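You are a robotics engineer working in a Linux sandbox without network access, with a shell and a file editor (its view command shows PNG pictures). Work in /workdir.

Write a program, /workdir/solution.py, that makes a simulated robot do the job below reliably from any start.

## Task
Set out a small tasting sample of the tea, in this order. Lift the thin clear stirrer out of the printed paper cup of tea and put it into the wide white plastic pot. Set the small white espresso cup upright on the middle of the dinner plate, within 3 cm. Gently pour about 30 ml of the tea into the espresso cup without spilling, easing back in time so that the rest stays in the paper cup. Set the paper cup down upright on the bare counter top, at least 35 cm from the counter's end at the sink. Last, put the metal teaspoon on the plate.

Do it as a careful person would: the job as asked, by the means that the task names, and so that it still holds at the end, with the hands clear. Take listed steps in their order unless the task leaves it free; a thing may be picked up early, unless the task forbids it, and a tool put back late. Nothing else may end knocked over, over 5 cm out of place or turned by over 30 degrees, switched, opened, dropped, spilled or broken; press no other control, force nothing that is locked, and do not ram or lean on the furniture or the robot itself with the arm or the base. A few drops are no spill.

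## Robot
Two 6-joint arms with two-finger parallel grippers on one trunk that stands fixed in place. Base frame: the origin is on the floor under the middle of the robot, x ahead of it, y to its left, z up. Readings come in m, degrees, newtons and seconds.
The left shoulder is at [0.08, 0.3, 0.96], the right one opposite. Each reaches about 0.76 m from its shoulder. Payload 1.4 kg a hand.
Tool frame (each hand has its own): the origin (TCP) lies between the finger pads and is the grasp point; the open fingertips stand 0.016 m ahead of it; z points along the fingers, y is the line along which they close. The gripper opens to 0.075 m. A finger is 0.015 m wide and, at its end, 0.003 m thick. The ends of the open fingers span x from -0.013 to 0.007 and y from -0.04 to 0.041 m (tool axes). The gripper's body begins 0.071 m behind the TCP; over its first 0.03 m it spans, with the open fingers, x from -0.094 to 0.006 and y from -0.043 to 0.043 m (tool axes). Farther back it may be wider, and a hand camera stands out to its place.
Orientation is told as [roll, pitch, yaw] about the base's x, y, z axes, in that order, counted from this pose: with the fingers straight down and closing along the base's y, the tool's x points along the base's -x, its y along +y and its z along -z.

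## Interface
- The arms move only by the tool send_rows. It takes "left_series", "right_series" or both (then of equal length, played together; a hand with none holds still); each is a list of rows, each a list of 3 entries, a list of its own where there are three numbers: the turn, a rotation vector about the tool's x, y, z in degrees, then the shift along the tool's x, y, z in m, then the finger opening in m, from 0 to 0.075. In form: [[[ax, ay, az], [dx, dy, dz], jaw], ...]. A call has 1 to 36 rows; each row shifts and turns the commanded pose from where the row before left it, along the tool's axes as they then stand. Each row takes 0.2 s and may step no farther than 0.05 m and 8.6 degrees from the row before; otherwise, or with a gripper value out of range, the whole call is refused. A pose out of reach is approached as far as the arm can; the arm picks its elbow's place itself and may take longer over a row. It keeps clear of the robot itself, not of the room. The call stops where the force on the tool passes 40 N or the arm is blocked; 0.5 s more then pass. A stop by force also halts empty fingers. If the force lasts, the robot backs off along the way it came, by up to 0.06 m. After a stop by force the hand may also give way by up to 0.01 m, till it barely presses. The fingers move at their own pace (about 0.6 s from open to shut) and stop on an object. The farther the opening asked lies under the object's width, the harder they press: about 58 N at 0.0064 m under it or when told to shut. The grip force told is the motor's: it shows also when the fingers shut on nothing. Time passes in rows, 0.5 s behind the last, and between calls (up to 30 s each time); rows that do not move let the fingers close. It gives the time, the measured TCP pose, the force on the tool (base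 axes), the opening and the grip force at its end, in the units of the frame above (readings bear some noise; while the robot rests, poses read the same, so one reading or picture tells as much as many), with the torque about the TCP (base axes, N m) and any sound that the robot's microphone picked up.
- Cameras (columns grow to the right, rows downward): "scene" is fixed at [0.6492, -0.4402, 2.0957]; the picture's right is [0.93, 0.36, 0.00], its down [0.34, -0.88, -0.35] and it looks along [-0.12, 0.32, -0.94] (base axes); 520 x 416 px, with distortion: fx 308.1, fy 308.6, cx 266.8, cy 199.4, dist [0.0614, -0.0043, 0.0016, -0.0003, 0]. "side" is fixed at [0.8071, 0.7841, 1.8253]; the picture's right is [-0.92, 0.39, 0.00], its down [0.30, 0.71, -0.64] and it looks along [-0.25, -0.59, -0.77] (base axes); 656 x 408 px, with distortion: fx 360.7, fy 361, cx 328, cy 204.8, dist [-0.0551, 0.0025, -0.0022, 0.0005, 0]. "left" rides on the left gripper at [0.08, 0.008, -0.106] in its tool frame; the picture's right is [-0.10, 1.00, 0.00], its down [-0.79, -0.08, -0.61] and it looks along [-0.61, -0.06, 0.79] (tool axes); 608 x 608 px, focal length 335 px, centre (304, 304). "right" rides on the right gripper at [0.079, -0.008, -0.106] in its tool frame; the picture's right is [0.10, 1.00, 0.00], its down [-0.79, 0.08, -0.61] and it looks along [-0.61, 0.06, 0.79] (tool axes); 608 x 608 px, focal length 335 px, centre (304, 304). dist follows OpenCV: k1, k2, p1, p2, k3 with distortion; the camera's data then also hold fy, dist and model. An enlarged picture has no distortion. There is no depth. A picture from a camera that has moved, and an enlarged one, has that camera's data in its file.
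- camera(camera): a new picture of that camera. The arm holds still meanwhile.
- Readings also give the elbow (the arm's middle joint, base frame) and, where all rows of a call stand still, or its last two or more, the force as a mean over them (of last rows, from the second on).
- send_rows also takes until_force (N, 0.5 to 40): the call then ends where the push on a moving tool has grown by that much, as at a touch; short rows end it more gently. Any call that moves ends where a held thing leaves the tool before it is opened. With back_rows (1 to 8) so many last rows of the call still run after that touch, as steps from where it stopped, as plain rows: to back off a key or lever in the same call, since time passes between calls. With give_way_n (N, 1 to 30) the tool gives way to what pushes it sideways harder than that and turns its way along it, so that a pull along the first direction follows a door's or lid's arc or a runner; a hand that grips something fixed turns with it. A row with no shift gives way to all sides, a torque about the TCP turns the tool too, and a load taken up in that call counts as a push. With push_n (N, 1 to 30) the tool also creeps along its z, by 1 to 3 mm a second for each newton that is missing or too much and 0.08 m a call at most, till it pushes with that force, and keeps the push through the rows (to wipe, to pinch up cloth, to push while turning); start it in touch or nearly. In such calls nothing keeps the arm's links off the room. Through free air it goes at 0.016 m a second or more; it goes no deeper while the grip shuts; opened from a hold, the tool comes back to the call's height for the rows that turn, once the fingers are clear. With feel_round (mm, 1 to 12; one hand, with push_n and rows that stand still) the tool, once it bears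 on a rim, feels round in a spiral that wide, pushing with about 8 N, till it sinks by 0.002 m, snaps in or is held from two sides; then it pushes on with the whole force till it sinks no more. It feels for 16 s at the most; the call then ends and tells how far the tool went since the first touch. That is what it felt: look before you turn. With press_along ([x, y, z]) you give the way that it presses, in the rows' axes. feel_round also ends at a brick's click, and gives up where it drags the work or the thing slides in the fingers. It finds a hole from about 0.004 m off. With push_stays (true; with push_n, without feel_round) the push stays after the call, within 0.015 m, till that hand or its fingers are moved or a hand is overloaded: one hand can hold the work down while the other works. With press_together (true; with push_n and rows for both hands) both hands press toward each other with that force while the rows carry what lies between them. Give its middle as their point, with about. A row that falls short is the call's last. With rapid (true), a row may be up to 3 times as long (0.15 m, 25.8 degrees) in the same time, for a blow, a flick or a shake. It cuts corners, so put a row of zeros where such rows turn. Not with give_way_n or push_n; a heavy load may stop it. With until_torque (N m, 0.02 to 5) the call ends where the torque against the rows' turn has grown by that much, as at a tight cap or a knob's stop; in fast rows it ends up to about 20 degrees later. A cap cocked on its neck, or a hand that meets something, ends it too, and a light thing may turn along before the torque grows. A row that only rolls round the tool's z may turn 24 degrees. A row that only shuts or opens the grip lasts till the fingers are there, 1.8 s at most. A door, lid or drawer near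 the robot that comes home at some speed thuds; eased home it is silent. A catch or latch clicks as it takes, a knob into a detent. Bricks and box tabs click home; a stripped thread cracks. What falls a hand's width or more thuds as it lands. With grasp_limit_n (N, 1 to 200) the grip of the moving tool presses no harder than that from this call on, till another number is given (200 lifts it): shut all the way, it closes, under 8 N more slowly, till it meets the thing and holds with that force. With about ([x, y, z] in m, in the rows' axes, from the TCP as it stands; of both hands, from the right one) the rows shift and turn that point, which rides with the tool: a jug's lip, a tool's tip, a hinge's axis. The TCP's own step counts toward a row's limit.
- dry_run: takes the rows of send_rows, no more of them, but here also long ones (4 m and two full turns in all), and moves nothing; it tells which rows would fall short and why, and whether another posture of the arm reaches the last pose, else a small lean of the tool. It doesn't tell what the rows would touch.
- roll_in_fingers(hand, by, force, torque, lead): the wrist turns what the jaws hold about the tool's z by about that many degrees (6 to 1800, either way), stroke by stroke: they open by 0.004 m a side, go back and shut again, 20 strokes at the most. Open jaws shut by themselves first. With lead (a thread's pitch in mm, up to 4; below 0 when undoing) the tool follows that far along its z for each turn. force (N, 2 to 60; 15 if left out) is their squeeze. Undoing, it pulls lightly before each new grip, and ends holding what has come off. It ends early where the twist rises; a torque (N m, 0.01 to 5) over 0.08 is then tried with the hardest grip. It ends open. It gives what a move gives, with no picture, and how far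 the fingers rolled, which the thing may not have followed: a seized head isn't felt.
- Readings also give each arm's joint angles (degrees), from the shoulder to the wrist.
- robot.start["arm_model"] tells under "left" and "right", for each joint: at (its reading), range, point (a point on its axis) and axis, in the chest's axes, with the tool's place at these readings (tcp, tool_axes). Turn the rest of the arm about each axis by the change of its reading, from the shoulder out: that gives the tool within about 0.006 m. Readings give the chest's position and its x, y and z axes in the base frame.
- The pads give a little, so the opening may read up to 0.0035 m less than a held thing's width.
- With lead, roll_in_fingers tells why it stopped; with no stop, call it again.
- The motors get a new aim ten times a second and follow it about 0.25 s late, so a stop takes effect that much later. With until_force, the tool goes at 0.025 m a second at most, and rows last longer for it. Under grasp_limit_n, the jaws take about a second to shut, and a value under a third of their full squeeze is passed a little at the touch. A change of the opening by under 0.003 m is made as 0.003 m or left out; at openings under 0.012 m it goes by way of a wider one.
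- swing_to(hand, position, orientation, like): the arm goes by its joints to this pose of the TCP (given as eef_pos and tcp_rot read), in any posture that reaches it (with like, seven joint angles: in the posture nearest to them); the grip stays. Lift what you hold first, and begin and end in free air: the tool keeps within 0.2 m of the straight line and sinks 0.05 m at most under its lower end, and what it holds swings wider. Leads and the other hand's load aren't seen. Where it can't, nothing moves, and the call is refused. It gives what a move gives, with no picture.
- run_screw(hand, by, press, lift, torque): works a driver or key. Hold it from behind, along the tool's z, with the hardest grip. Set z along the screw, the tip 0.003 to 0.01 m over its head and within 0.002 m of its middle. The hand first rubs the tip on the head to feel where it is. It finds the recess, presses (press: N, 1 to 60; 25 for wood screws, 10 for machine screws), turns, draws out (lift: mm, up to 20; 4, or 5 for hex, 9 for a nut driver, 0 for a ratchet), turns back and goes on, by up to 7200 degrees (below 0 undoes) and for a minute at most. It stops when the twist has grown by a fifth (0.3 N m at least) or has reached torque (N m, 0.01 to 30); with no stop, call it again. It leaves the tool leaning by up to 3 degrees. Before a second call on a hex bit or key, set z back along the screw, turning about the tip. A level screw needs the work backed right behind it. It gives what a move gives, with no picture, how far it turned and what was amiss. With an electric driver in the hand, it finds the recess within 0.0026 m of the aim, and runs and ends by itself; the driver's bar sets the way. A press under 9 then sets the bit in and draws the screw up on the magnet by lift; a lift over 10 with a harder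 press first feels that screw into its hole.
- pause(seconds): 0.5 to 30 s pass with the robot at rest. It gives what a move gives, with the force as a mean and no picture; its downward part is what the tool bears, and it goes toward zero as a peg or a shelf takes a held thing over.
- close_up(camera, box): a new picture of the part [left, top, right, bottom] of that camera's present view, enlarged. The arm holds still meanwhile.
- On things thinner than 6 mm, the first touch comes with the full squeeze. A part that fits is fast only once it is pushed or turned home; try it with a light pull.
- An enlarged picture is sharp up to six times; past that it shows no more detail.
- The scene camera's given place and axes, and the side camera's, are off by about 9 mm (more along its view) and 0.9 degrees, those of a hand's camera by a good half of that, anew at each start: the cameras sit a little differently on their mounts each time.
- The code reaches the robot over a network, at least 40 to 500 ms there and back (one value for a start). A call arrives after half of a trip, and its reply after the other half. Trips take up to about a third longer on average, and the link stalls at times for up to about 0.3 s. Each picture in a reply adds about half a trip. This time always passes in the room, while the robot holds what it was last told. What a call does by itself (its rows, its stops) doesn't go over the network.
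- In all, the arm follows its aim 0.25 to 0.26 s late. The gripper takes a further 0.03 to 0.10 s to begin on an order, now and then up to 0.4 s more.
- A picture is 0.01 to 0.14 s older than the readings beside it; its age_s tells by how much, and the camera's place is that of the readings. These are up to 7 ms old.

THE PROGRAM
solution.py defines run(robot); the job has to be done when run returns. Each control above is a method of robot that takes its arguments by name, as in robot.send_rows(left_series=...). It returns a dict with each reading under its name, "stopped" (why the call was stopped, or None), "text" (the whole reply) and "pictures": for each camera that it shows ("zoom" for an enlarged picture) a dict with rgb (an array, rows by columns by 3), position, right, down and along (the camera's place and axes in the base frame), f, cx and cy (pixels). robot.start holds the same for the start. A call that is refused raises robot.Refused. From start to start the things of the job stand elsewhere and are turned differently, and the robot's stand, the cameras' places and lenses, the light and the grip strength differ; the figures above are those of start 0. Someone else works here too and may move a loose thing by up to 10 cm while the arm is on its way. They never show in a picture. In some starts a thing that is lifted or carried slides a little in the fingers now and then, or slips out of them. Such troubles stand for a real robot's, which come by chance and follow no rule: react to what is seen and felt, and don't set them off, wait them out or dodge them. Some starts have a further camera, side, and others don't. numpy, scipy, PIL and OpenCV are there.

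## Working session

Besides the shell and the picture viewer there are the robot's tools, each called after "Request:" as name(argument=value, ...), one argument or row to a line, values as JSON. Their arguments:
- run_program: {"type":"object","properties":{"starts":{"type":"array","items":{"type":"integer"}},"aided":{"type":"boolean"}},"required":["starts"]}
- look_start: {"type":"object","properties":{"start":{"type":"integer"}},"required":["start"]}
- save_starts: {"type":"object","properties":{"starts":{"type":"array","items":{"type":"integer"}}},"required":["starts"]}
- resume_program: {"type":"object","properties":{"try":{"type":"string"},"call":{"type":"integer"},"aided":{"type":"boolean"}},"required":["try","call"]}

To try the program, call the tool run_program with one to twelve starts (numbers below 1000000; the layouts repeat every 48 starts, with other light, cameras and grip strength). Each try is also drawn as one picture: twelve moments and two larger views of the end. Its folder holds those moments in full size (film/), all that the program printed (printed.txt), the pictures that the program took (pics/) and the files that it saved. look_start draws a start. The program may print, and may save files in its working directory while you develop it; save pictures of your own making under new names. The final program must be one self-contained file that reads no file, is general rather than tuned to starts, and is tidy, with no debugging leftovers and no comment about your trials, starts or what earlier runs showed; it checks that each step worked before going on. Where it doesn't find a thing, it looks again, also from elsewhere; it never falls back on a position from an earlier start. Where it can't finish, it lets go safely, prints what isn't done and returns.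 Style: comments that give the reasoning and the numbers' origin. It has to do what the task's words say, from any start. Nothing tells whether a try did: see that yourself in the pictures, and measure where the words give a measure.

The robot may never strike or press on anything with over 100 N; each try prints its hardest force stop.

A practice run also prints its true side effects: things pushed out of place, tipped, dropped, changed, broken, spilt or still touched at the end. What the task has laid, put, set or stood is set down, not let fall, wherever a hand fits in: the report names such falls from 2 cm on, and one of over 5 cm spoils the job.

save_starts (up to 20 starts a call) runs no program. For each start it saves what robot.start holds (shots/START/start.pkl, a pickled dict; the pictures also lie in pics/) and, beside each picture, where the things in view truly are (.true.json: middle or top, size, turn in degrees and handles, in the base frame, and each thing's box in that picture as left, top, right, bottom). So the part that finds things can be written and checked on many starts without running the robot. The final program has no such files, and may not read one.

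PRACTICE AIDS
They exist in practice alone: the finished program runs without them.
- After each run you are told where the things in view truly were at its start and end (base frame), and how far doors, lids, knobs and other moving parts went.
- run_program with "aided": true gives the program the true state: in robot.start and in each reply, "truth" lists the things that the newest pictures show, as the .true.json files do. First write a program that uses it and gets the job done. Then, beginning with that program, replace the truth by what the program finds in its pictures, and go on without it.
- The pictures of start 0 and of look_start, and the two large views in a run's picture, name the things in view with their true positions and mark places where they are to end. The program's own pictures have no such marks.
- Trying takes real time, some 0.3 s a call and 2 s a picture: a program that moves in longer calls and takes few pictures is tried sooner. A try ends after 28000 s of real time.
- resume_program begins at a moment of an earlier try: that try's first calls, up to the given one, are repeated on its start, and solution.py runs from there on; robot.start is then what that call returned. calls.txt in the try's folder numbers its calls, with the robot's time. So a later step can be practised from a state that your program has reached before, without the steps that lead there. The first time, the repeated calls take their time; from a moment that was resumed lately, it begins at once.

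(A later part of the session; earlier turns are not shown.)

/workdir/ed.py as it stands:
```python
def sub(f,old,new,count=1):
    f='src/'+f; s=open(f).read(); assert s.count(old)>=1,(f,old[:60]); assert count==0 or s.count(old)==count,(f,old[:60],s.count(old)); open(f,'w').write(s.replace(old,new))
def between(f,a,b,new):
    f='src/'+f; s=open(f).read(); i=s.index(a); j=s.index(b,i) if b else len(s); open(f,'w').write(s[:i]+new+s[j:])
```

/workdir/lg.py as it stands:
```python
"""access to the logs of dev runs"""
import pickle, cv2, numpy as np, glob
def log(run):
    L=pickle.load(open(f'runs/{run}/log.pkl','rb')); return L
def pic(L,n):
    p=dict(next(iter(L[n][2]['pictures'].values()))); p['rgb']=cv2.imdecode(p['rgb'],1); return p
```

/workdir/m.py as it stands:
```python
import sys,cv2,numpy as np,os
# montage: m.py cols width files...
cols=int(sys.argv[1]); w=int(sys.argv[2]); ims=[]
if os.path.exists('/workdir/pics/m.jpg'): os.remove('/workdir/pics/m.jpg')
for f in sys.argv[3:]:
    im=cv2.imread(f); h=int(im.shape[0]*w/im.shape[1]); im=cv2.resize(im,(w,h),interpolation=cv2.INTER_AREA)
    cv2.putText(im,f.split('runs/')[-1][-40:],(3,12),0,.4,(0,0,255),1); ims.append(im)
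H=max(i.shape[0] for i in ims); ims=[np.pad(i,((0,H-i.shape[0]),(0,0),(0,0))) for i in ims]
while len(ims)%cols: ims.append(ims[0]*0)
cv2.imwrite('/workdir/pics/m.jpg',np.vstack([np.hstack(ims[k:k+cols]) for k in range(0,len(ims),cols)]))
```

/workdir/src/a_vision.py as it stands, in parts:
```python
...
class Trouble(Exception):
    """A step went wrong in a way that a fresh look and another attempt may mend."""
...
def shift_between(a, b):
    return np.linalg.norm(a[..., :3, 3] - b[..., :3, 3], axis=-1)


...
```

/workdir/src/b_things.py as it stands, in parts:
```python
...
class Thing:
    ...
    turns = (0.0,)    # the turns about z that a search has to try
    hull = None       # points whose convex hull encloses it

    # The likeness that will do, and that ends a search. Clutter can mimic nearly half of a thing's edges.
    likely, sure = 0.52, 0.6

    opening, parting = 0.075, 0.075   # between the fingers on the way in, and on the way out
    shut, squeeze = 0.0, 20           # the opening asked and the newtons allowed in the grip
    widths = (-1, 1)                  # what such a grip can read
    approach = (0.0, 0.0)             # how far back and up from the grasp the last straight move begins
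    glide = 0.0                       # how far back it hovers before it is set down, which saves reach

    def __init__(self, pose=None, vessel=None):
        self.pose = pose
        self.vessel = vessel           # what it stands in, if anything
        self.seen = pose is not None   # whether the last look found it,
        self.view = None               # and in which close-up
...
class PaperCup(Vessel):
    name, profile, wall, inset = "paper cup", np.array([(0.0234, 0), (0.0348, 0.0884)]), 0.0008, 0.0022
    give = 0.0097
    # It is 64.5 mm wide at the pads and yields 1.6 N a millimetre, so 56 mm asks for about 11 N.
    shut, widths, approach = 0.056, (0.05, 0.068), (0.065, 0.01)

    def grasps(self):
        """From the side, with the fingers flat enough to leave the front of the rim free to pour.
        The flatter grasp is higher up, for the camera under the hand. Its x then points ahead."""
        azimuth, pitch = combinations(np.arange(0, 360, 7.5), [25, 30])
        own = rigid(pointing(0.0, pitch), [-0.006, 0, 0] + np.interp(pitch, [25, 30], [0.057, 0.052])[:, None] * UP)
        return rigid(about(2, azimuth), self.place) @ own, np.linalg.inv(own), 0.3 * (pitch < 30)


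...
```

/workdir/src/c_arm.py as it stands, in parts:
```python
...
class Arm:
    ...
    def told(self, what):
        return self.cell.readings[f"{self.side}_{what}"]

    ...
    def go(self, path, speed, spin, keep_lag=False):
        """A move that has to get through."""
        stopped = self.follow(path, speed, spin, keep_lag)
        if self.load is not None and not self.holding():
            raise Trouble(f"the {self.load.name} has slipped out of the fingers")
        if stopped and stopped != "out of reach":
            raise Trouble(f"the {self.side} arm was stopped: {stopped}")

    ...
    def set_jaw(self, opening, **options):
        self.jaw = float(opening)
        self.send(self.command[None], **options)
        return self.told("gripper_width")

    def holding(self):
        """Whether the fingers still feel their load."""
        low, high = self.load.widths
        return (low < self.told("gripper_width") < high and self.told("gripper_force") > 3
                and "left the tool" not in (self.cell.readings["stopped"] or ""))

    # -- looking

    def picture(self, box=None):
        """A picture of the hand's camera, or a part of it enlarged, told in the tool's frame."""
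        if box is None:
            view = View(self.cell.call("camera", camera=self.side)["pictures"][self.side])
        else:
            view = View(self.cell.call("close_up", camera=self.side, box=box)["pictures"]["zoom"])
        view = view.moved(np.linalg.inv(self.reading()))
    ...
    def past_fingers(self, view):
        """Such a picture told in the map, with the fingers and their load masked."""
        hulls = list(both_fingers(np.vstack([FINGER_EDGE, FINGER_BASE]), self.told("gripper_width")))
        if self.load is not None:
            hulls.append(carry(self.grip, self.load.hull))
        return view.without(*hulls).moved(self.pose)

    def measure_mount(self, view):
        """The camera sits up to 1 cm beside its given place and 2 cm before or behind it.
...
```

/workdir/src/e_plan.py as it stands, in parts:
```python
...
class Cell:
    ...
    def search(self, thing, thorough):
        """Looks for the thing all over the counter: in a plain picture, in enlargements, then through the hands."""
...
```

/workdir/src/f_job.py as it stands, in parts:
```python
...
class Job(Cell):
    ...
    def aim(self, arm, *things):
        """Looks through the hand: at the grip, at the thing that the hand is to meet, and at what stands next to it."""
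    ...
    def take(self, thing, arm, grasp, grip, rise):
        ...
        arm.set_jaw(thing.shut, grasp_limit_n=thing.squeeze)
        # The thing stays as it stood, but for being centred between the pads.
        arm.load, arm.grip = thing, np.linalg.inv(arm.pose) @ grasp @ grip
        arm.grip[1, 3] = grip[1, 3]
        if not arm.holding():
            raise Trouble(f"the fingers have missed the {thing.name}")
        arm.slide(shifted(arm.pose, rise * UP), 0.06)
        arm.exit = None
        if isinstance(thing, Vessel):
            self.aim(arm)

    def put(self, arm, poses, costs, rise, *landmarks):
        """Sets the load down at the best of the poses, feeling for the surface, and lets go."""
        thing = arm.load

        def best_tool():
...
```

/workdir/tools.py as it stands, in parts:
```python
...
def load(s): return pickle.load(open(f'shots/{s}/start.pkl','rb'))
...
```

Request:
resume_program(
  try="027_start29",
  call=136,
  aided=true,
)

```text
start 29: the program ran to its end; ended at 208 s after 6 calls; force stops 0; side effects: paper cup tipped; paper cup is still touched; picture: runs/028_start29/film.png
truly, at the start (base frame, m): drink stirrer middle [0.559, -0.405, 0.907], turned -92.0 degrees; deli pot middle [0.726, -0.537, 0.881], turned 74.0 degrees; espresso cup middle [0.478, -0.244, 0.878], turned 6.0 degrees; dinner plate middle [0.71, -0.154, 0.862], turned 107.0 degrees; paper cup middle [0.55, -0.398, 0.894], turned -90.0 degrees; cooled counter top top [0.71, 0.65, 0.85], turned -90.0 degrees; teaspoon middle [0.397, -0.457, 0.857], turned -159.0 degrees; ham pack middle [0.43, 0.25, 0.855], turned -90.0 degrees; mince portion middle [0.66, 0.37, 0.889], turned 56.0 degrees; cooled counter defrost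 button middle [0.322, -0.441, 0.678], slid to -0.0 (shut 0.0, open 0.004); cooled counter standby button middle [0.322, -0.441, 0.663], slid to -0.0 (shut 0.0, open 0.004); mince portion middle [0.66, 0.47, 0.889], turned 67.0 degrees; prep board middle [0.71, 0.47, 0.859], turned -88.0 degrees; mince portion middle [0.66, 0.57, 0.889], turned -174.0 degrees; mince portion middle [0.76, 0.47, 0.889], turned -101.0 degrees; deep steel pan middle [0.592, -0.818, 0.94], turned -1.0 degrees
truly, at the end (base frame, m): drink stirrer middle [0.735, -0.524, 0.892], turned 13.0 degrees; deli pot middle [0.731, -0.542, 0.881], turned 72.0 degrees; espresso cup middle [0.726, -0.153, 0.883], turned 3.0 degrees; dinner plate middle [0.71, -0.154, 0.862], turned 107.0 degrees; paper cup middle [0.701, -0.114, 0.94], turned -100.0 degrees; cooled counter top top [0.71, 0.65, 0.85], turned -90.0 degrees; teaspoon middle [0.397, -0.457, 0.857], turned -159.0 degrees; burger press ram middle [0.79, 0.11, 1.058], slid to -0.0 (shut 0.0, open 0.097); pepper shaker middle [1.03, -0.07, 0.929], turned -80.0 degrees; tea box middle [0.882, -0.424, 0.883], turned -96.0 degrees; burger press lever middle [0.842, 0.07, 1.247], turned to -0.0 degrees (shut 0.0, open 92.0)
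truly, parts that move: cooled counter defrost button slides from 0 (shut) to 4 (open) mm: -0 at the start, -0 to -0 on the way, -0 at the end; cooled counter standby button slides from 0 (shut) to 4 (open) mm: -0 at the start, -0 to -0 on the way, -0 at the end; burger press ram slides from 0 (shut) to 97 (open) mm: -0 at the start, -0 to -0 on the way, -0 at the end; burger press lever turns from 0 (shut) to 92 (open) degrees: -0 at the start, -0 to -0 on the way, -0 at the end
time_s: 205.2
left_eef_pos: [0.209, 0.6116, 1.0902]
left_tcp_rot: [-2.3, -28.9, 72.3]
left_contact_force: [-0.3, 0.1, 0.3]
left_ft_torque: [-0.02, 0.04, 0.02]
left_gripper_width: 0.075
left_gripper_force: 0.1
left_joint angles: [-64.6, 3.2, 0.0, 77.6, 70.2, 91.4, 6.7]
left_elbow: [0.0751, 0.3321, 1.2241]
right_eef_pos: [0.691, -0.1132, 0.9493]
right_tcp_rot: [56.2, -24.0, -39.0]
right_contact_force: [4.1, 1.0, -0.2]
right_ft_torque: [-0.01, 0.0, -0.01]
right_gripper_width: 0.0561
right_gripper_force: 8.4
right_joint angles: [8.1, 55.8, 0.0, 51.6, 16.3, 66.4, 46.9]
right_elbow: [0.2958, -0.2661, 1.109]
right joints allow a turn about the tool's z of: [70.0, -160.0]
chest position: [0.0001, -0.0, 0.96]
chest axes: [[1.0, 0.0, 0.0], [0.0, 1.0, 0.0], [0.0, 0.0, 1.0]]
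stopped in row 3 (right hand): the held thing left the tool; the commanded pose is now the measured one
time_s: 208.3
left_eef_pos: [0.209, 0.6116, 1.0902]
left_tcp_rot: [-2.3, -28.9, 72.3]
left_contact_force: [0.2, 0.7, 0.5]
left_mean force: [-0.03, 0.3, 0.26]
left_ft_torque: [-0.04, -0.01, -0.03]
left_gripper_width: 0.075
left_gripper_force: 0.0
left_joint angles: [-64.6, 3.2, 0.0, 77.7, 70.2, 91.4, 6.7]
left_elbow: [0.075, 0.3311, 1.2239]
right_eef_pos: [0.6909, -0.1131, 0.9489]
right_tcp_rot: [56.2, -24.0, -39.0]
right_contact_force: [3.1, -0.2, -0.4]
right_mean force: [2.9, 0.3, 0.43]
right_ft_torque: [-0.01, -0.02, 0.0]
right_gripper_width: 0.0561
right_gripper_force: 8.3
right_joint angles: [8.1, 55.8, 0.0, 51.6, 16.3, 66.4, 46.9]
right_elbow: [0.296, -0.2659, 1.108]
chest position: [0.0001, -0.0, 0.96]
chest axes: [[1.0, 0.0, 0.0], [0.0, 1.0, 0.0], [0.0, 0.0, 1.0]]
```

```bash
cd /workdir && ls runs/028_start29/pics | head -20; python m.py 2 600 $(ls runs/028_start29/pics/*right.png | tail -1) $(ls runs/028_start29/pics/*zoom.png) runs/027_start29/dbg_134_grip_paper.jpg
```

```text
165_right.json
165_right.png
166_side.json
166_side.png
167_zoom.json
167_zoom.png
168_scene.json
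168_scene.png
169_zoom.json
169_zoom.png
```

View /workdir/pics/m.jpg

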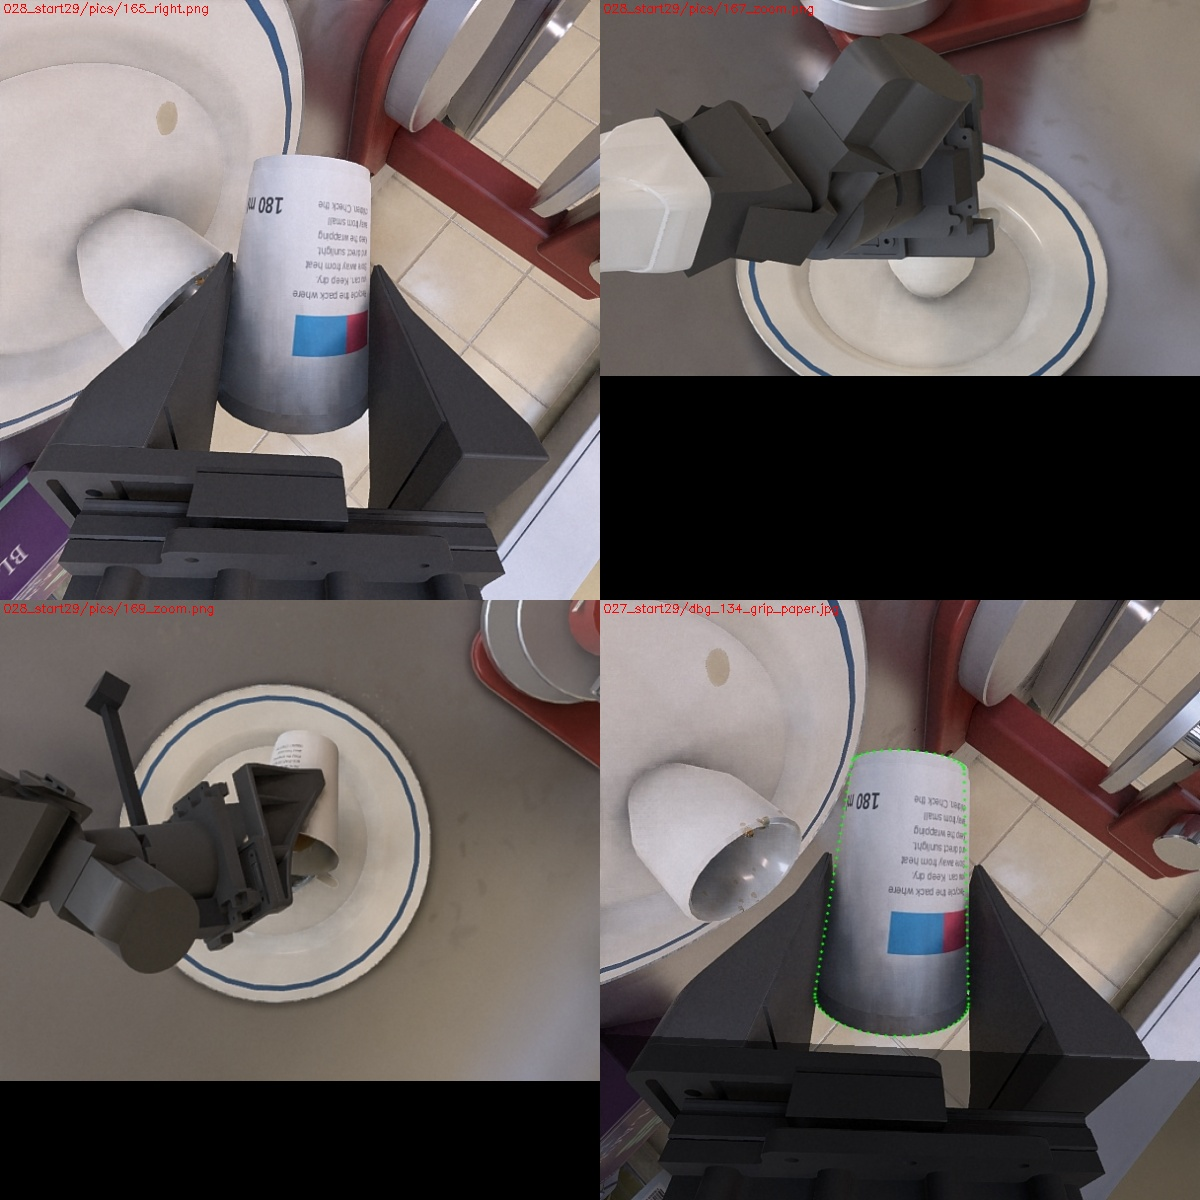

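```bash
cd /workdir && for f in runs/009_start12 runs/021_start5 runs/024_start103; do grep -B2 "left the tool" $f/trace.txt | cut -c1-150; echo; done; cat > t.py <<'E'
import glob,re,numpy as np
for f in sorted(glob.glob('runs/02[1267]*/trace.txt')):
    o=[]
    for l in open(f):
        if ' tilt [' in l: v=np.array(l.split('[')[1].split(']')[0].split(),float); o.append('| want %.0f err %.1f miss %.1f'%(v[0],v[1],v[3]-v[2]))
        if ' level [' in l: v=np.array(l.split('[')[1].split(']')[0].split(),float); o.append('%.1f%s'%(v[1],'*' if v[2] else ''))
    print(f[5:-10],*o)
print()
for f in sorted(glob.glob('runs/02[1-7]*/trace.txt')):
    for l in open(f):
        m=re.match(r'\s+(\d+) grip ([a-z ]+) ([\d.]+) \[(.*?)\] \[(.*?)\]',l)
        if m:
            t,r=np.array(m[4].split(),float),np.array(m[5].split(),float)
            if np.linalg.norm(t)>4.5 or np.linalg.norm(r)>5: print(f[5:-10],l.strip())
E
python t.py
```

```text
125 t=182.5 r 3 [ 0.3865 -0.4987  0.8693] [3.6, -38.0, -77.7] F [-0.4, 1.1, 4.6] w 0.0331 0.3 
126 t=185.6 r 1 [ 0.3855 -0.4997  0.8687] [3.1, -38.5, -77.2] F [-2.1, 1.5, 3.3] w 0.0054 20.2 
127 t=187.4 r 6 [ 0.3839 -0.4986  0.9012] [2.2, -37.9, -76.5] F [0.7, -0.5, -2.0] w 0.0 45.7 stopped in row 6 (right hand): the held thing left the to

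211 t=309.1 r 3 [ 0.4632 -0.5166  0.8674] [0.6, -45.1, -56.0] F [-0.9, 1.5, 4.0] w 0.0331 0.0 
212 t=311.7 r 1 [ 0.4636 -0.5178  0.8673] [0.4, -45.5, -55.9] F [-1.3, 1.3, 2.5] w 0.0056 20.1 
213 t=314.2 r 6 [ 0.4624 -0.5159  0.8982] [-0.3, -44.5, -55.2] F [0.5, -0.4, 0.7] w 0.0 41.9 stopped in row 6 (right hand): the held thing left the to
--
232 t=335.7 r 3 [ 0.469  -0.5192  0.8672] [0.8, -45.2, -54.4] F [-0.3, 1.7, 7.2] w 0.0329 0.0 
233 t=338.1 r 1 [ 0.4694 -0.521   0.8675] [0.4, -45.9, -54.5] F [-1.5, 0.2, 3.6] w 0.0056 16.9 
234 t=340.2 r 6 [ 0.467  -0.5194  0.8992] [-0.2, -45.1, -54.0] F [0.0, -0.1, -0.1] w 0.0 41.2 stopped in row 6 (right hand): the held thing left the t

58 t=87.8 r 1 [ 0.5924 -0.5055  0.8678] [3.4, -36.1, -43.3] F [-1.5, 0.5, 1.0] w 0.005 17.0 
59 t=89.7 r 6 [ 0.5971 -0.5067  0.9168] [4.1, -37.3, -43.7] F [-1.4, 1.7, -1.5] w 0.005 16.5  miss [ 5. -1.  9.]
60 t=92.8 r 11 [ 0.5656 -0.5212  1.0187] [16.1, -78.6, -46.9] F [-1.4, 1.1, 0.4] w 0.0 41.8 stopped in row 10 (right hand): the held thing left the to

021_start10 70.5 | want 16 err 0.0 miss -0.9 0.0 7.5* | want 20 err 0.0 miss -0.7 13.7 | want 30 err 0.7 miss -0.3 24.8 | want 28 err 0.0 miss -0.6 25.6 | want 30 err 0.4 miss -0.7 25.6
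021_start11 70.5 | want 16 err 0.0 miss -0.9 0.0 15.5* | want 30 err -0.2 miss -1.2 26.7
021_start13 70.9 | want 16 err 0.0 miss -0.6 18.4 | want 30 err -1.0 miss -0.4 30.7
021_start14 70.9 | want 16 err 0.0 miss -0.8 0.0 16.8* | want 30 err 0.4 miss -0.7 31.5
021_start15 70.1 | want 16 err 0.0 miss -0.5 18.8 | want 30 err -0.5 miss -0.8 34.1
021_start17 71.8 | want 16 err 0.0 miss -1.0 14.0 | want 30 err 0.5 miss -0.9 31.1
021_start19 70.9 | want 16 err 0.0 miss -0.8 16.8 | want 30 err 0.7 miss -0.4 36.0
021_start32 72.3 | want 16 err 0.0 miss -0.6 16.2 | want 30 err 0.1 miss -0.6 30.3
021_start4 70.5 | want 16 err 0.0 miss -0.6 20.5 | want 30 err -1.6 miss -0.8 28.5
021_start5 70.5 | want 16 err 0.0 miss -1.1 13.4 | want 30 err 0.3 miss -0.9 25.6 | want 30 err 0.9 miss -1.0 29.6
021_start6 70.5 | want 16 err 0.0 miss -0.7 18.8* | want 30 err -0.2 miss -0.9 31.8*
021_start8 70.5 | want 16 err 0.0 miss -0.8 21.9 | want 30 err -1.5 miss -0.9 31.1
022_start10 70.9 | want 16 err -0.6 miss -0.3 12.3 | want 30 err -0.0 miss 0.0 30.7
022_start16 70.5 | want 16 err -0.6 miss -0.7 0.0 10.4* | want 30 err 0.0 miss -0.1 30.7
022_start18 70.1 | want 16 err -0.6 miss 0.1 20.2 | want 30 err -1.9 miss -0.2 27.0
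022_start19 70.1 | want 16 err -0.6 miss 0.0 16.5 | want 30 err -0.4 miss -0.0 31.8
022_start24 71.4 | want 16 err -0.6 miss -0.4 21.9 | want 30 err -2.6 miss -0.1 33.0
022_start25 70.5 | want 16 err -0.6 miss 0.2 20.5 | want 30 err -1.6 miss -0.2 30.3
022_start26 70.5 | want 16 err -0.6 miss -0.1 17.8 | want 30 err -1.4 miss -0.6 26.7
022_start27 70.5 | want 16 err -0.6 miss 0.2 16.2 | want 30 err -0.4 miss -0.1 29.2
022_start32 70.5 | want 16 err -0.6 miss -0.1 18.4 | want 30 err -0.6 miss 0.2 30.7
022_start5 70.5 | want 16 err -0.6 miss -0.0 19.5 | want 30 err -1.1 miss -0.0 30.7
022_start6 70.5 | want 16 err -0.6 miss 0.2 17.8* | want 30 err -0.8 miss -0.0 34.5
022_start8 70.5 | want 16 err -0.6 miss -0.1 15.5 | want 30 err -0.4 miss 0.2 34.8
026_start121 72.3 71.8 | want 16 err -0.6 miss 0.2 20.9 | want 30 err -0.1 miss 0.1 34.1
026_start122
026_start123 70.5 | want 16 err -0.6 miss 0.1 25.9 | want 30 err -3.2 miss 0.0 24.5 | want 30 err -2.5 miss 0.0 25.9 | want 30 err -2.0 miss 0.1 27.8
026_start126 70.9 70.1 | want 16 err -0.6 miss -0.0 0.0 19.8* | want 30 err -1.4 miss -0.1 31.1
026_start127 70.9 70.5 | want 16 err -0.6 miss 0.1 6.8* | want 30 err 1.9 miss 0.5 34.1
026_start129 70.9 70.9 | want 16 err -0.6 miss 0.3 17.1 | want 30 err -0.5 miss 0.4 31.8
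027_start29 70.5 | want 16 err -0.6 miss 0.1 22.7 0.0* 0.0* 0.0* 0.0* 0.0* 0.0*
027_start30 70.9 | want 16 err -0.6 miss -0.3 0.0 16.2* | want 30 err -1.1 miss -0.2 28.1
027_start31 70.5 | want 16 err -0.6 miss 0.2 20.5 | want 30 err -1.6 miss -0.1 28.1
027_start33 70.5 | want 16 err -0.6 miss -0.2 0.0 13.2* | want 30 err 0.1 miss -0.2 30.3
027_start34 70.1 | want 16 err -0.6 miss -0.2 17.8 | want 30 err -1.3 miss 0.0 28.5
027_start35 70.5 | want 16 err -0.6 miss -0.4 13.2 | want 30 err -0.1 miss -0.4 34.1
027_start36 70.1 | want 16 err -0.6 miss -0.0 15.5 | want 30 err -0.2 miss -0.1 34.1
027_start37 70.5 | want 16 err -0.6 miss 0.3 16.8 | want 30 err -0.2 miss 0.1 27.0
027_start39 71.8 | want 16 err -0.6 miss -0.1 14.6 | want 30 err -0.2 miss -0.2 25.9 | want 30 err 0.8 miss -0.3 28.9
027_start40 70.5 | want 16 err -0.6 miss 0.2 23.4 | want 30 err -2.1 miss 0.1 27.0
027_start42 70.5 | want 16 err -0.6 miss -0.0 16.5 | want 30 err 1.2 miss 0.2 36.7
027_start43 71.8 | want 16 err -0.6 miss -0.3 18.8 | want 30 err -1.4 miss 0.2 34.1

021_start13 140 grip paper cup 0.91 [-5.9  1.1 -3.5] [-0.2 -4.6  0.4]
021_start32 95 grip paper cup 0.9 [-4.1 -0.9  4.6] [ 0.   8.1 -0.2]
021_start5 116 grip paper cup 0.84 [-5.6  1.7 -4. ] [-0.3  1.8  1.5]
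022_start19 97 grip paper cup 0.86 [-4.8  0.   0.2] [-0.1  4.8  0.6]
022_start25 97 grip paper cup 0.87 [-5.  -0.4 -3. ] [-0.   1.2  0.5]
022_start27 129 grip paper cup 0.86 [-8.4  0.3 -4. ] [-0.   0.4  0.2]
027_start36 93 grip paper cup 0.74 [ 2.2 -0.3 -2.9] [-0.1  6.2  1. ]
027_start39 94 grip paper cup 0.69 [-4.3  0.4 -4.4] [-0.1  1.7  0.8]
027_start42 62 grip espresso cup 0.63 [-20.9  -0.9  -1. ] [ 0.1  7.6 -0.5]
```

```bash
cd /workdir && cat > t.py <<'E'
import glob,re,numpy as np
for f in sorted(glob.glob('runs/02[127]*/trace.txt')):
    F=[];on=False
    for l in open(f):
        if 'plan paper' in l: on=True
        if 'plan teaspoon' in l: on=False
        m=re.search(r' r?l? ?\d+ \[.* w ([\d.]+) ([\d.]+)',l)
        if on and m and .05<float(m[1])<.062: F.append((float(m[1]),float(m[2])))
    F=np.array(F); print(f[5:-10],F[0],F[1],F[F[:,1].argmin()],F[-1],end=' ;; ')
E
python t.py; cat pl.py; python pl.py '027*'
```

```text
021_start10 [ 0.0587 13.5   ] [ 0.0572 12.9   ] [0.0569 9.6   ] [ 0.0569 10.4   ] ;; 021_start11 [0.0614 7.7   ] [ 0.058 13.3  ] [0.0614 7.7   ] [ 0.058 12.2  ] ;; 021_start13 [ 0.0578 12.9   ] [ 0.0575 12.5   ] [ 0.0571 10.4   ] [ 0.0571 10.4   ] ;; 021_start14 [ 0.0576 12.6   ] [ 0.0576 12.6   ] [ 0.0574 11.5   ] [ 0.0574 11.5   ] ;; 021_start15 [ 0.0577 14.8   ] [ 0.0574 12.9   ] [ 0.0571 10.9   ] [ 0.0571 11.6   ] ;; 021_start17 [ 0.0616 11.5   ] [ 0.0577 12.1   ] [ 0.0577 10.8   ] [ 0.0577 12.2   ] ;; 021_start19 [ 0.0612 13.4   ] [ 0.0582 14.4   ] [0.0575 9.3   ] [ 0.0575 10.3   ] ;; 021_start32 [ 0.0597 15.9   ] [ 0.0589 16.1   ] [0.0573 7.1   ] [0.0573 7.1   ] ;; 021_start4 [ 0.0585 15.3   ] [ 0.0585 15.8   ] [ 0.0583 13.7   ] [ 0.0583 14.5   ] ;; 021_start5 [ 0.0572 12.7   ] [ 0.0571 13.    ] [0.0567 9.9   ] [ 0.0567 10.    ] ;;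 021_start6 [ 0.0578 13.3   ] [ 0.0578 12.8   ] [ 0.0578 12.    ] [ 0.0575 12.9   ] ;; 021_start8 [ 0.0574 11.1   ] [ 0.0574 12.3   ] [ 0.0574 11.    ] [ 0.0574 12.1   ] ;; 022_start10 [ 0.0572 13.8   ] [ 0.0572 12.5   ] [ 0.0569 10.7   ] [ 0.0569 11.    ] ;; 022_start16 [ 0.0591 14.    ] [ 0.0577 14.8   ] [ 0.0577 13.3   ] [ 0.0577 13.3   ] ;; 022_start18 [ 0.0583 15.3   ] [ 0.0581 13.    ] [ 0.0581 12.3   ] [ 0.0581 12.3   ] ;; 022_start19 [ 0.0585 15.9   ] [ 0.0582 15.3   ] [0.0574 9.8   ] [0.0574 9.8   ] ;; 022_start24 [ 0.0597 12.6   ] [ 0.0576 14.8   ] [ 0.0597 12.6   ] [ 0.0576 14.1   ] ;; 022_start25 [ 0.058 10.8  ] [ 0.058 11.   ] [0.0576 8.8   ] [0.0576 9.    ] ;; 022_start26 [ 0.0577 14.    ] [ 0.0573 12.8   ] [ 0.0573 12.    ] [ 0.0573 12.6   ] ;; 022_start27 [ 0.058 13.5  ] [ 0.0578 12.7   ] [ 0.0572 10.    ] [ 0.0572 10.6   ] ;; 022_start32 [ 0.0595 12.4   ] [ 0.058 11.4  ] [0.0578 9.1   ] [0.0578 9.4   ] ;; 022_start5 [ 0.0576 14.8   ] [ 0.0572 12.8   ] [ 0.0572 11.8   ] [ 0.0572 12.4   ] ;; 022_start6 [ 0.0578 13.5   ] [ 0.0578 12.8   ] [ 0.0575 12.    ] [ 0.0575 12.6   ] ;; 022_start8 [ 0.0594 12.2   ] [ 0.0574 12.4   ] [ 0.0574 11.1   ] [ 0.0574 11.6   ] ;; 027_start29 [ 0.0572 14.1   ] [ 0.0572 13.9   ] [0.0561 8.3   ] [0.0561 8.3   ] ;; 027_start30 [ 0.0592 13.8   ] [ 0.0576 12.4   ] [ 0.0576 11.8   ] [ 0.0574 12.2   ] ;; 027_start31 [ 0.0582 12.6   ] [ 0.0579 10.9   ] [0.0576 9.6   ] [ 0.0576 10.5   ] ;; 027_start33 [ 0.0595 17.    ] [ 0.0582 10.7   ] [0.0582 9.8   ] [ 0.0581 10.    ] ;; 027_start34 [ 0.0577 12.6   ] [ 0.0577 12.7   ] [ 0.0577 11.7   ] [ 0.0576 12.    ] ;; 027_start35 [ 0.0593 14.3   ] [ 0.0581 15.    ] [ 0.0593 14.3   ] [ 0.0581 14.9   ] ;; 027_start36 [ 0.0577 12.9   ] [ 0.0577 12.1   ] [ 0.0577 11.7   ] [ 0.0577 11.9   ] ;; 027_start37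 [ 0.0589 17.7   ] [ 0.058 12.5  ] [ 0.0575 10.1   ] [ 0.0575 10.5   ] ;; 027_start39 [ 0.0572 11.9   ] [ 0.0572 12.    ] [0.0569 9.4   ] [0.0569 9.8   ] ;; 027_start40 [ 0.0598 16.9   ] [ 0.0575 12.2   ] [ 0.0575 11.2   ] [ 0.0575 11.6   ] ;; 027_start42 [ 0.059 12.7  ] [ 0.0574 14.    ] [ 0.0571 11.1   ] [ 0.0571 11.2   ] ;; 027_start43 [ 0.0578 15.4   ] [ 0.0573 15.    ] [ 0.057 12.1  ] [ 0.0569 12.4   ] ;; """plate after the pour, seen from above, turned so that the pour goes to the right"""
import sys,re,glob,cv2,numpy as np
from ex import *
ims=[]
for pat in sys.argv[1:]:
  for f in sorted(glob.glob(f'runs/{pat}/trace.txt')):
    run=f.split('/')[1]; txt=open(f).read()
    pours=[(int(m[1]),np.array(m[2].split(),float)) for m in re.finditer(r'(\d+) pour \[(.*)\]',txt)]
    if not pours: continue
    ev=[e for e in events(run,['espresso cup']) if e[1]>pours[0][0] and e[3]>.5]
    pl=[e for e in events(run,['dinner plate']) if e[1]>pours[0][0] and e[3]>.5]
    for e in (ev[:1]+ev[-1:] if '-a' in sys.argv else ev[-1:]):
        v=min(pl,key=lambda p:abs(p[1]-e[1]))[5]; tw=pours[0][1][3]
        a,b=np.meshgrid(np.linspace(-.13,.13,400),np.linspace(.13,-.13,400))
        P=e[4][:3,3]+a[...,None]*S.heading(tw)+b[...,None]*S.heading(tw+90)
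        im=cv2.remap(v.rgb[:,:,::-1].copy(),v.project(P).astype(np.float32),None,cv2.INTER_CUBIC)
        cv2.putText(im,f'{run} {e[1]}',(3,14),0,.5,(0,0,255)); ims.append(im)
n=min(4,len(ims))
while len(ims)%n: ims.append(0*ims[0])
cv2.imwrite('pics/m.jpg',np.vstack([np.hstack(ims[k:k+n]) for k in range(0,len(ims),n)]))Traceback (most recent call last):
  File "/workdir/pl.py", line 10, in <module>
    ev=[e for e in events(run,['espresso cup']) if e[1]>pours[0][0] and e[3]>.5]
                   ~~~~~~^^^^^^^^^^^^^^^^^^^^^^
  File "/workdir/ex.py", line 11, in events
    L=L or log(run); n=int(m[1]); pose=S.rigid(S.about(2,float(m[5])),np.array(m[4].split(),float))
                                       ^^^^^^^
AttributeError: module 'solution' has no attribute 'rigid'
```

View /workdir/pics/m.jpg

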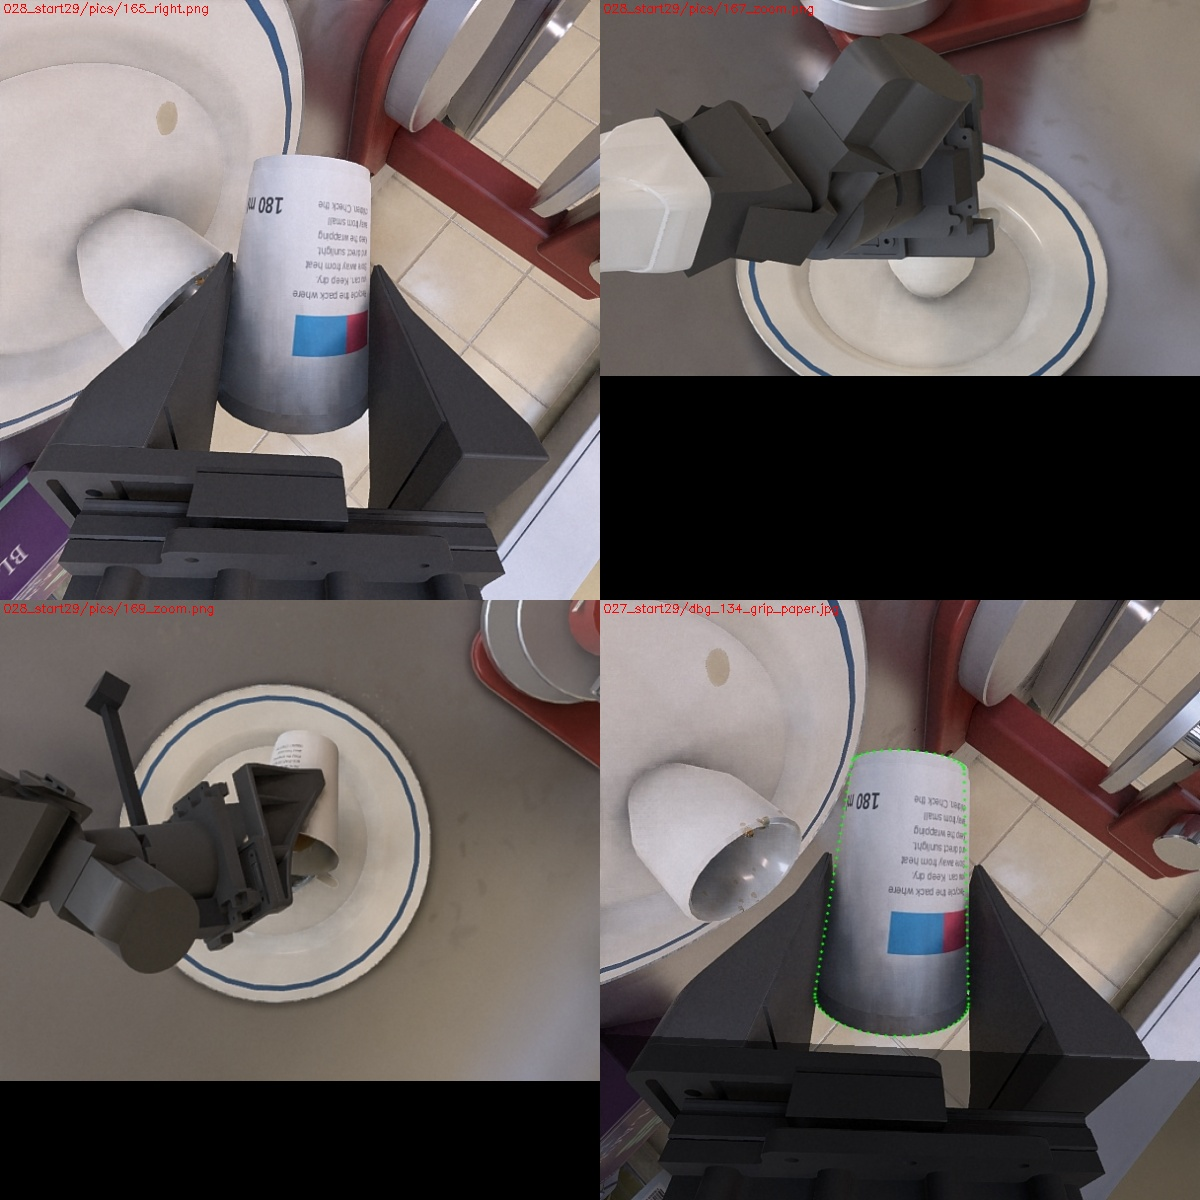

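```bash
cd /workdir && cat > t.py <<'E'
from ed import *
between('c_arm.py','    def holding(self):','    # -- looking','''    def holding(self):
        """Whether the fingers still feel their load. The robot may report it lost when the grip has
        merely slackened, so that is no reason to open them."""
        low, high = self.load.widths
        return low < self.told("gripper_width") < high and self.told("gripper_force") > 3

    def firm_up(self):
        """A yielding cup that has slid sits narrower between the pads and presses less.
        The jaws' least step, 3 mm, wins back 4 N; two such steps will not dent it."""
        if self.load.give and self.told("gripper_force") < 10.5 and self.jaw > self.load.shut - 0.005:
            self.set_jaw(self.jaw - 0.0032)

''')
sub('c_arm.py','''        if self.load is not None and not self.holding():
            raise Trouble(f"the {self.load.name} has slipped out of the fingers")
''','''        if self.load is not None:
            if not self.holding():
                raise Trouble(f"the {self.load.name} has slipped out of the fingers")
            self.firm_up()
''')
sub('b_things.py','''    # It is 64.5 mm wide at the pads and yields 1.6 N a millimetre, so 56 mm asks for about 11 N.
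    shut, widths, approach = 0.056, (0.05, 0.068), (0.065, 0.01)''','''    # It is 64.5 mm wide at the pads and yields 1.6 N a millimetre, so 56 mm asks for about 12 N,
    # twice what keeps it from slipping.
    shut, widths, approach = 0.056, (0.045, 0.068), (0.065, 0.01)''')
sub('b_things.py','''    widths = (-1, 1)                  # what such a grip can read''','''    widths = (-1, 1)                  # what such a grip can read; anything, if it is too thin to be felt''')
sub('f_job.py','''        if isinstance(thing, Vessel):
            self.aim(arm)
''','''        if isinstance(thing, Vessel):
            taken = arm.grip
            self.aim(arm)
            if shift_between(np.linalg.inv(taken), np.linalg.inv(arm.grip)) > 0.012:   # nearly a pad's width
                self.put(arm, (grasp @ grip)[None], np.zeros(1), rise)
                raise Trouble(f"the {thing.name} has slid too far in the fingers and is set back")
''')
E
python t.py && python build.py && python pl.py '027*'
```

```text
2043 lines
```

View /workdir/pics/m.jpg

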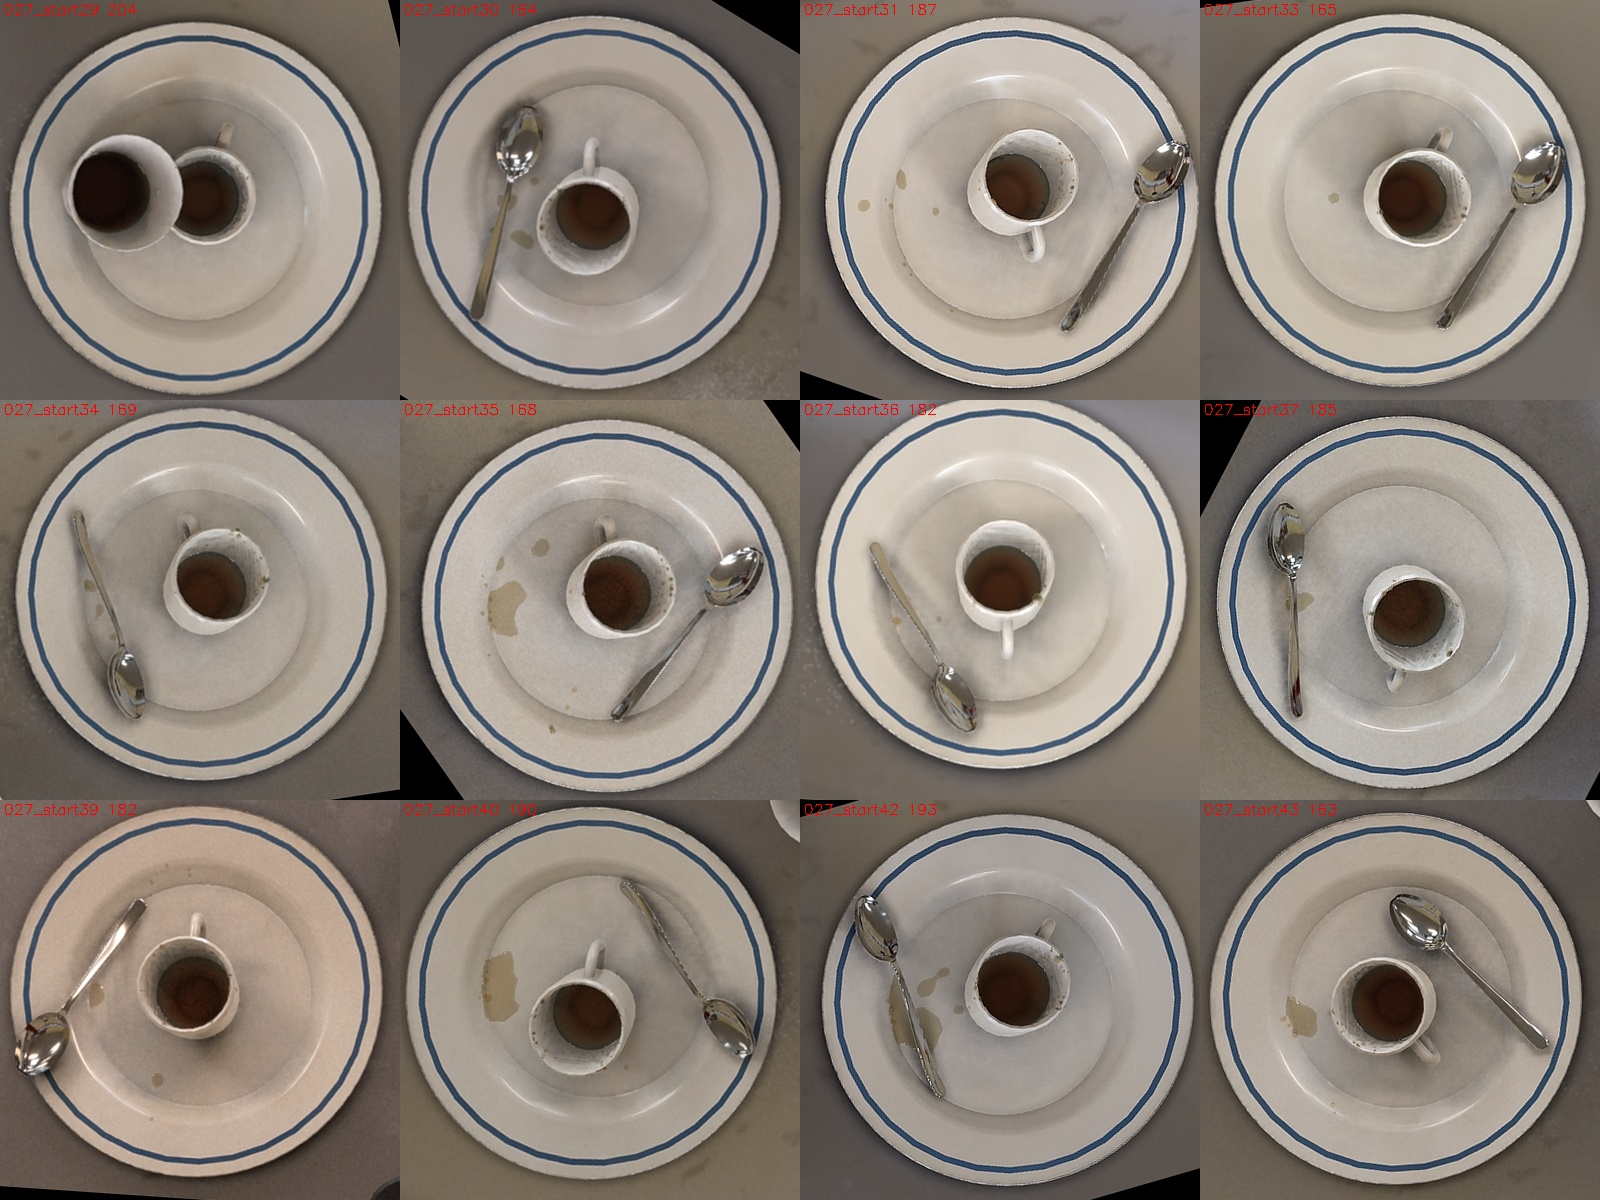

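```bash
cd /workdir && python pl.py '022*' '026*' && python - <<'E'
import cv2
im=cv2.imread('pics/m.jpg'); cv2.imwrite('pics/m.jpg',cv2.resize(im,None,fx=.7,fy=.7,interpolation=cv2.INTER_AREA))
E
ls runs/027_start35 | grep -v dbg | tr '\n' ' '; cat lipos.py fl.py
```

```text
calls.txt chart_019.png film film.png leads.pkl log.pkl pics printed.txt solution.py state_022.pkl state_051.pkl state_080.pkl state_111.pkl state_127.pkl state_142.pkl state_171.pkl trace.txt """where the lip and the wall were against the espresso cup in the film frames"""
import sys,re,glob,numpy as np, solution as S, fake
from lg import *
for run in sys.argv[1:]:
    L=log(run); txt=open(f'runs/{run}/trace.txt').read()
    fr=[(int(m[1]),np.array(m[2].split(),float)) for m in re.finditer(r'(\d+) film (.*)',txt)]
    tw=float(re.search(r'pour \[(.*)\]',txt)[1].split()[3])
    states=sorted(glob.glob(f'runs/{run}/state_*.pkl'))
    for k,(n,v) in enumerate(fr):
        if k%3 not in (0,2): continue
        if k%3==0:
            j=S.Unp(open(next(s for s in states if int(s[-7:-4])>n),'rb')).load(); arm=j.holder(j.cup)
        j.readings=L[n][3]
        view=S.View(pic(L,n)).moved(np.linalg.inv(arm.reading())).moved(arm.mount)
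        T=S.rigid(v[3:12].reshape(3,3).T,v[:3])@np.linalg.inv(S.rigid(view.axes.T,view.eye))
        C=T@arm.grip; E=v[12:15]+j.espresso.height*S.UP
        rim=S.carry(C,S.circle(j.cup.radius,j.cup.height,360)[0]); lip=rim[rim[:,2].argmin()]-E
        ring=S.circle(j.espresso.radius,0,120)[0]+E
        loc=S.carry(np.linalg.inv(C),ring); wall=(np.hypot(loc[:,0],loc[:,1])-j.cup.inside(loc[:,2])-j.cup.inset).min()
        B=np.vstack([*S.both_fingers(S.FINGER_BALLS,arm.told('gripper_width')),S.BODY_BALLS]); P=S.carry(T,B[:,:3])
        fing=(np.linalg.norm(P[:,None]-ring,axis=-1)-B[:,3:]).min()
        print(run if k==0 else ' '*len(run),n,'tilt %.1f past %.1f side %.1f height %.1f wall gap %.1f finger gap %.1f'%(v[-1],1e3*lip@S.heading(tw),1e3*lip@S.heading(tw+90),1e3*lip[2],1e3*wall,1e3*fing))
"""film frames of a run's pour"""
import sys,re,cv2,numpy as np
from lg import *
run=sys.argv[1]; L=log(run); txt=open(f'runs/{run}/trace.txt').read()
fr=[(int(m[1]),np.array(m[2].split(),float)) for m in re.finditer(r'(\d+) film (.*)',txt)]
a,b=(int(x) for x in sys.argv[2:4]) if len(sys.argv)>2 else (0,len(fr))
ims=[]
for n,v in fr[a:b]:
    im=pic(L,n)['rgb'][:,:,::-1].copy()
    cv2.putText(im,f'{n} t={L[n][3]["time_s"]:.1f} tilt {v[-1]:.0f}',(3,18),0,.6,(0,0,255),2); ims.append(cv2.resize(im,(480,480),interpolation=cv2.INTER_AREA))
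n=4
while len(ims)%n: ims.append(0*ims[0])
cv2.imwrite('pics/m.jpg',np.vstack([np.hstack(ims[k:k+n]) for k in range(0,len(ims),n)]))
```

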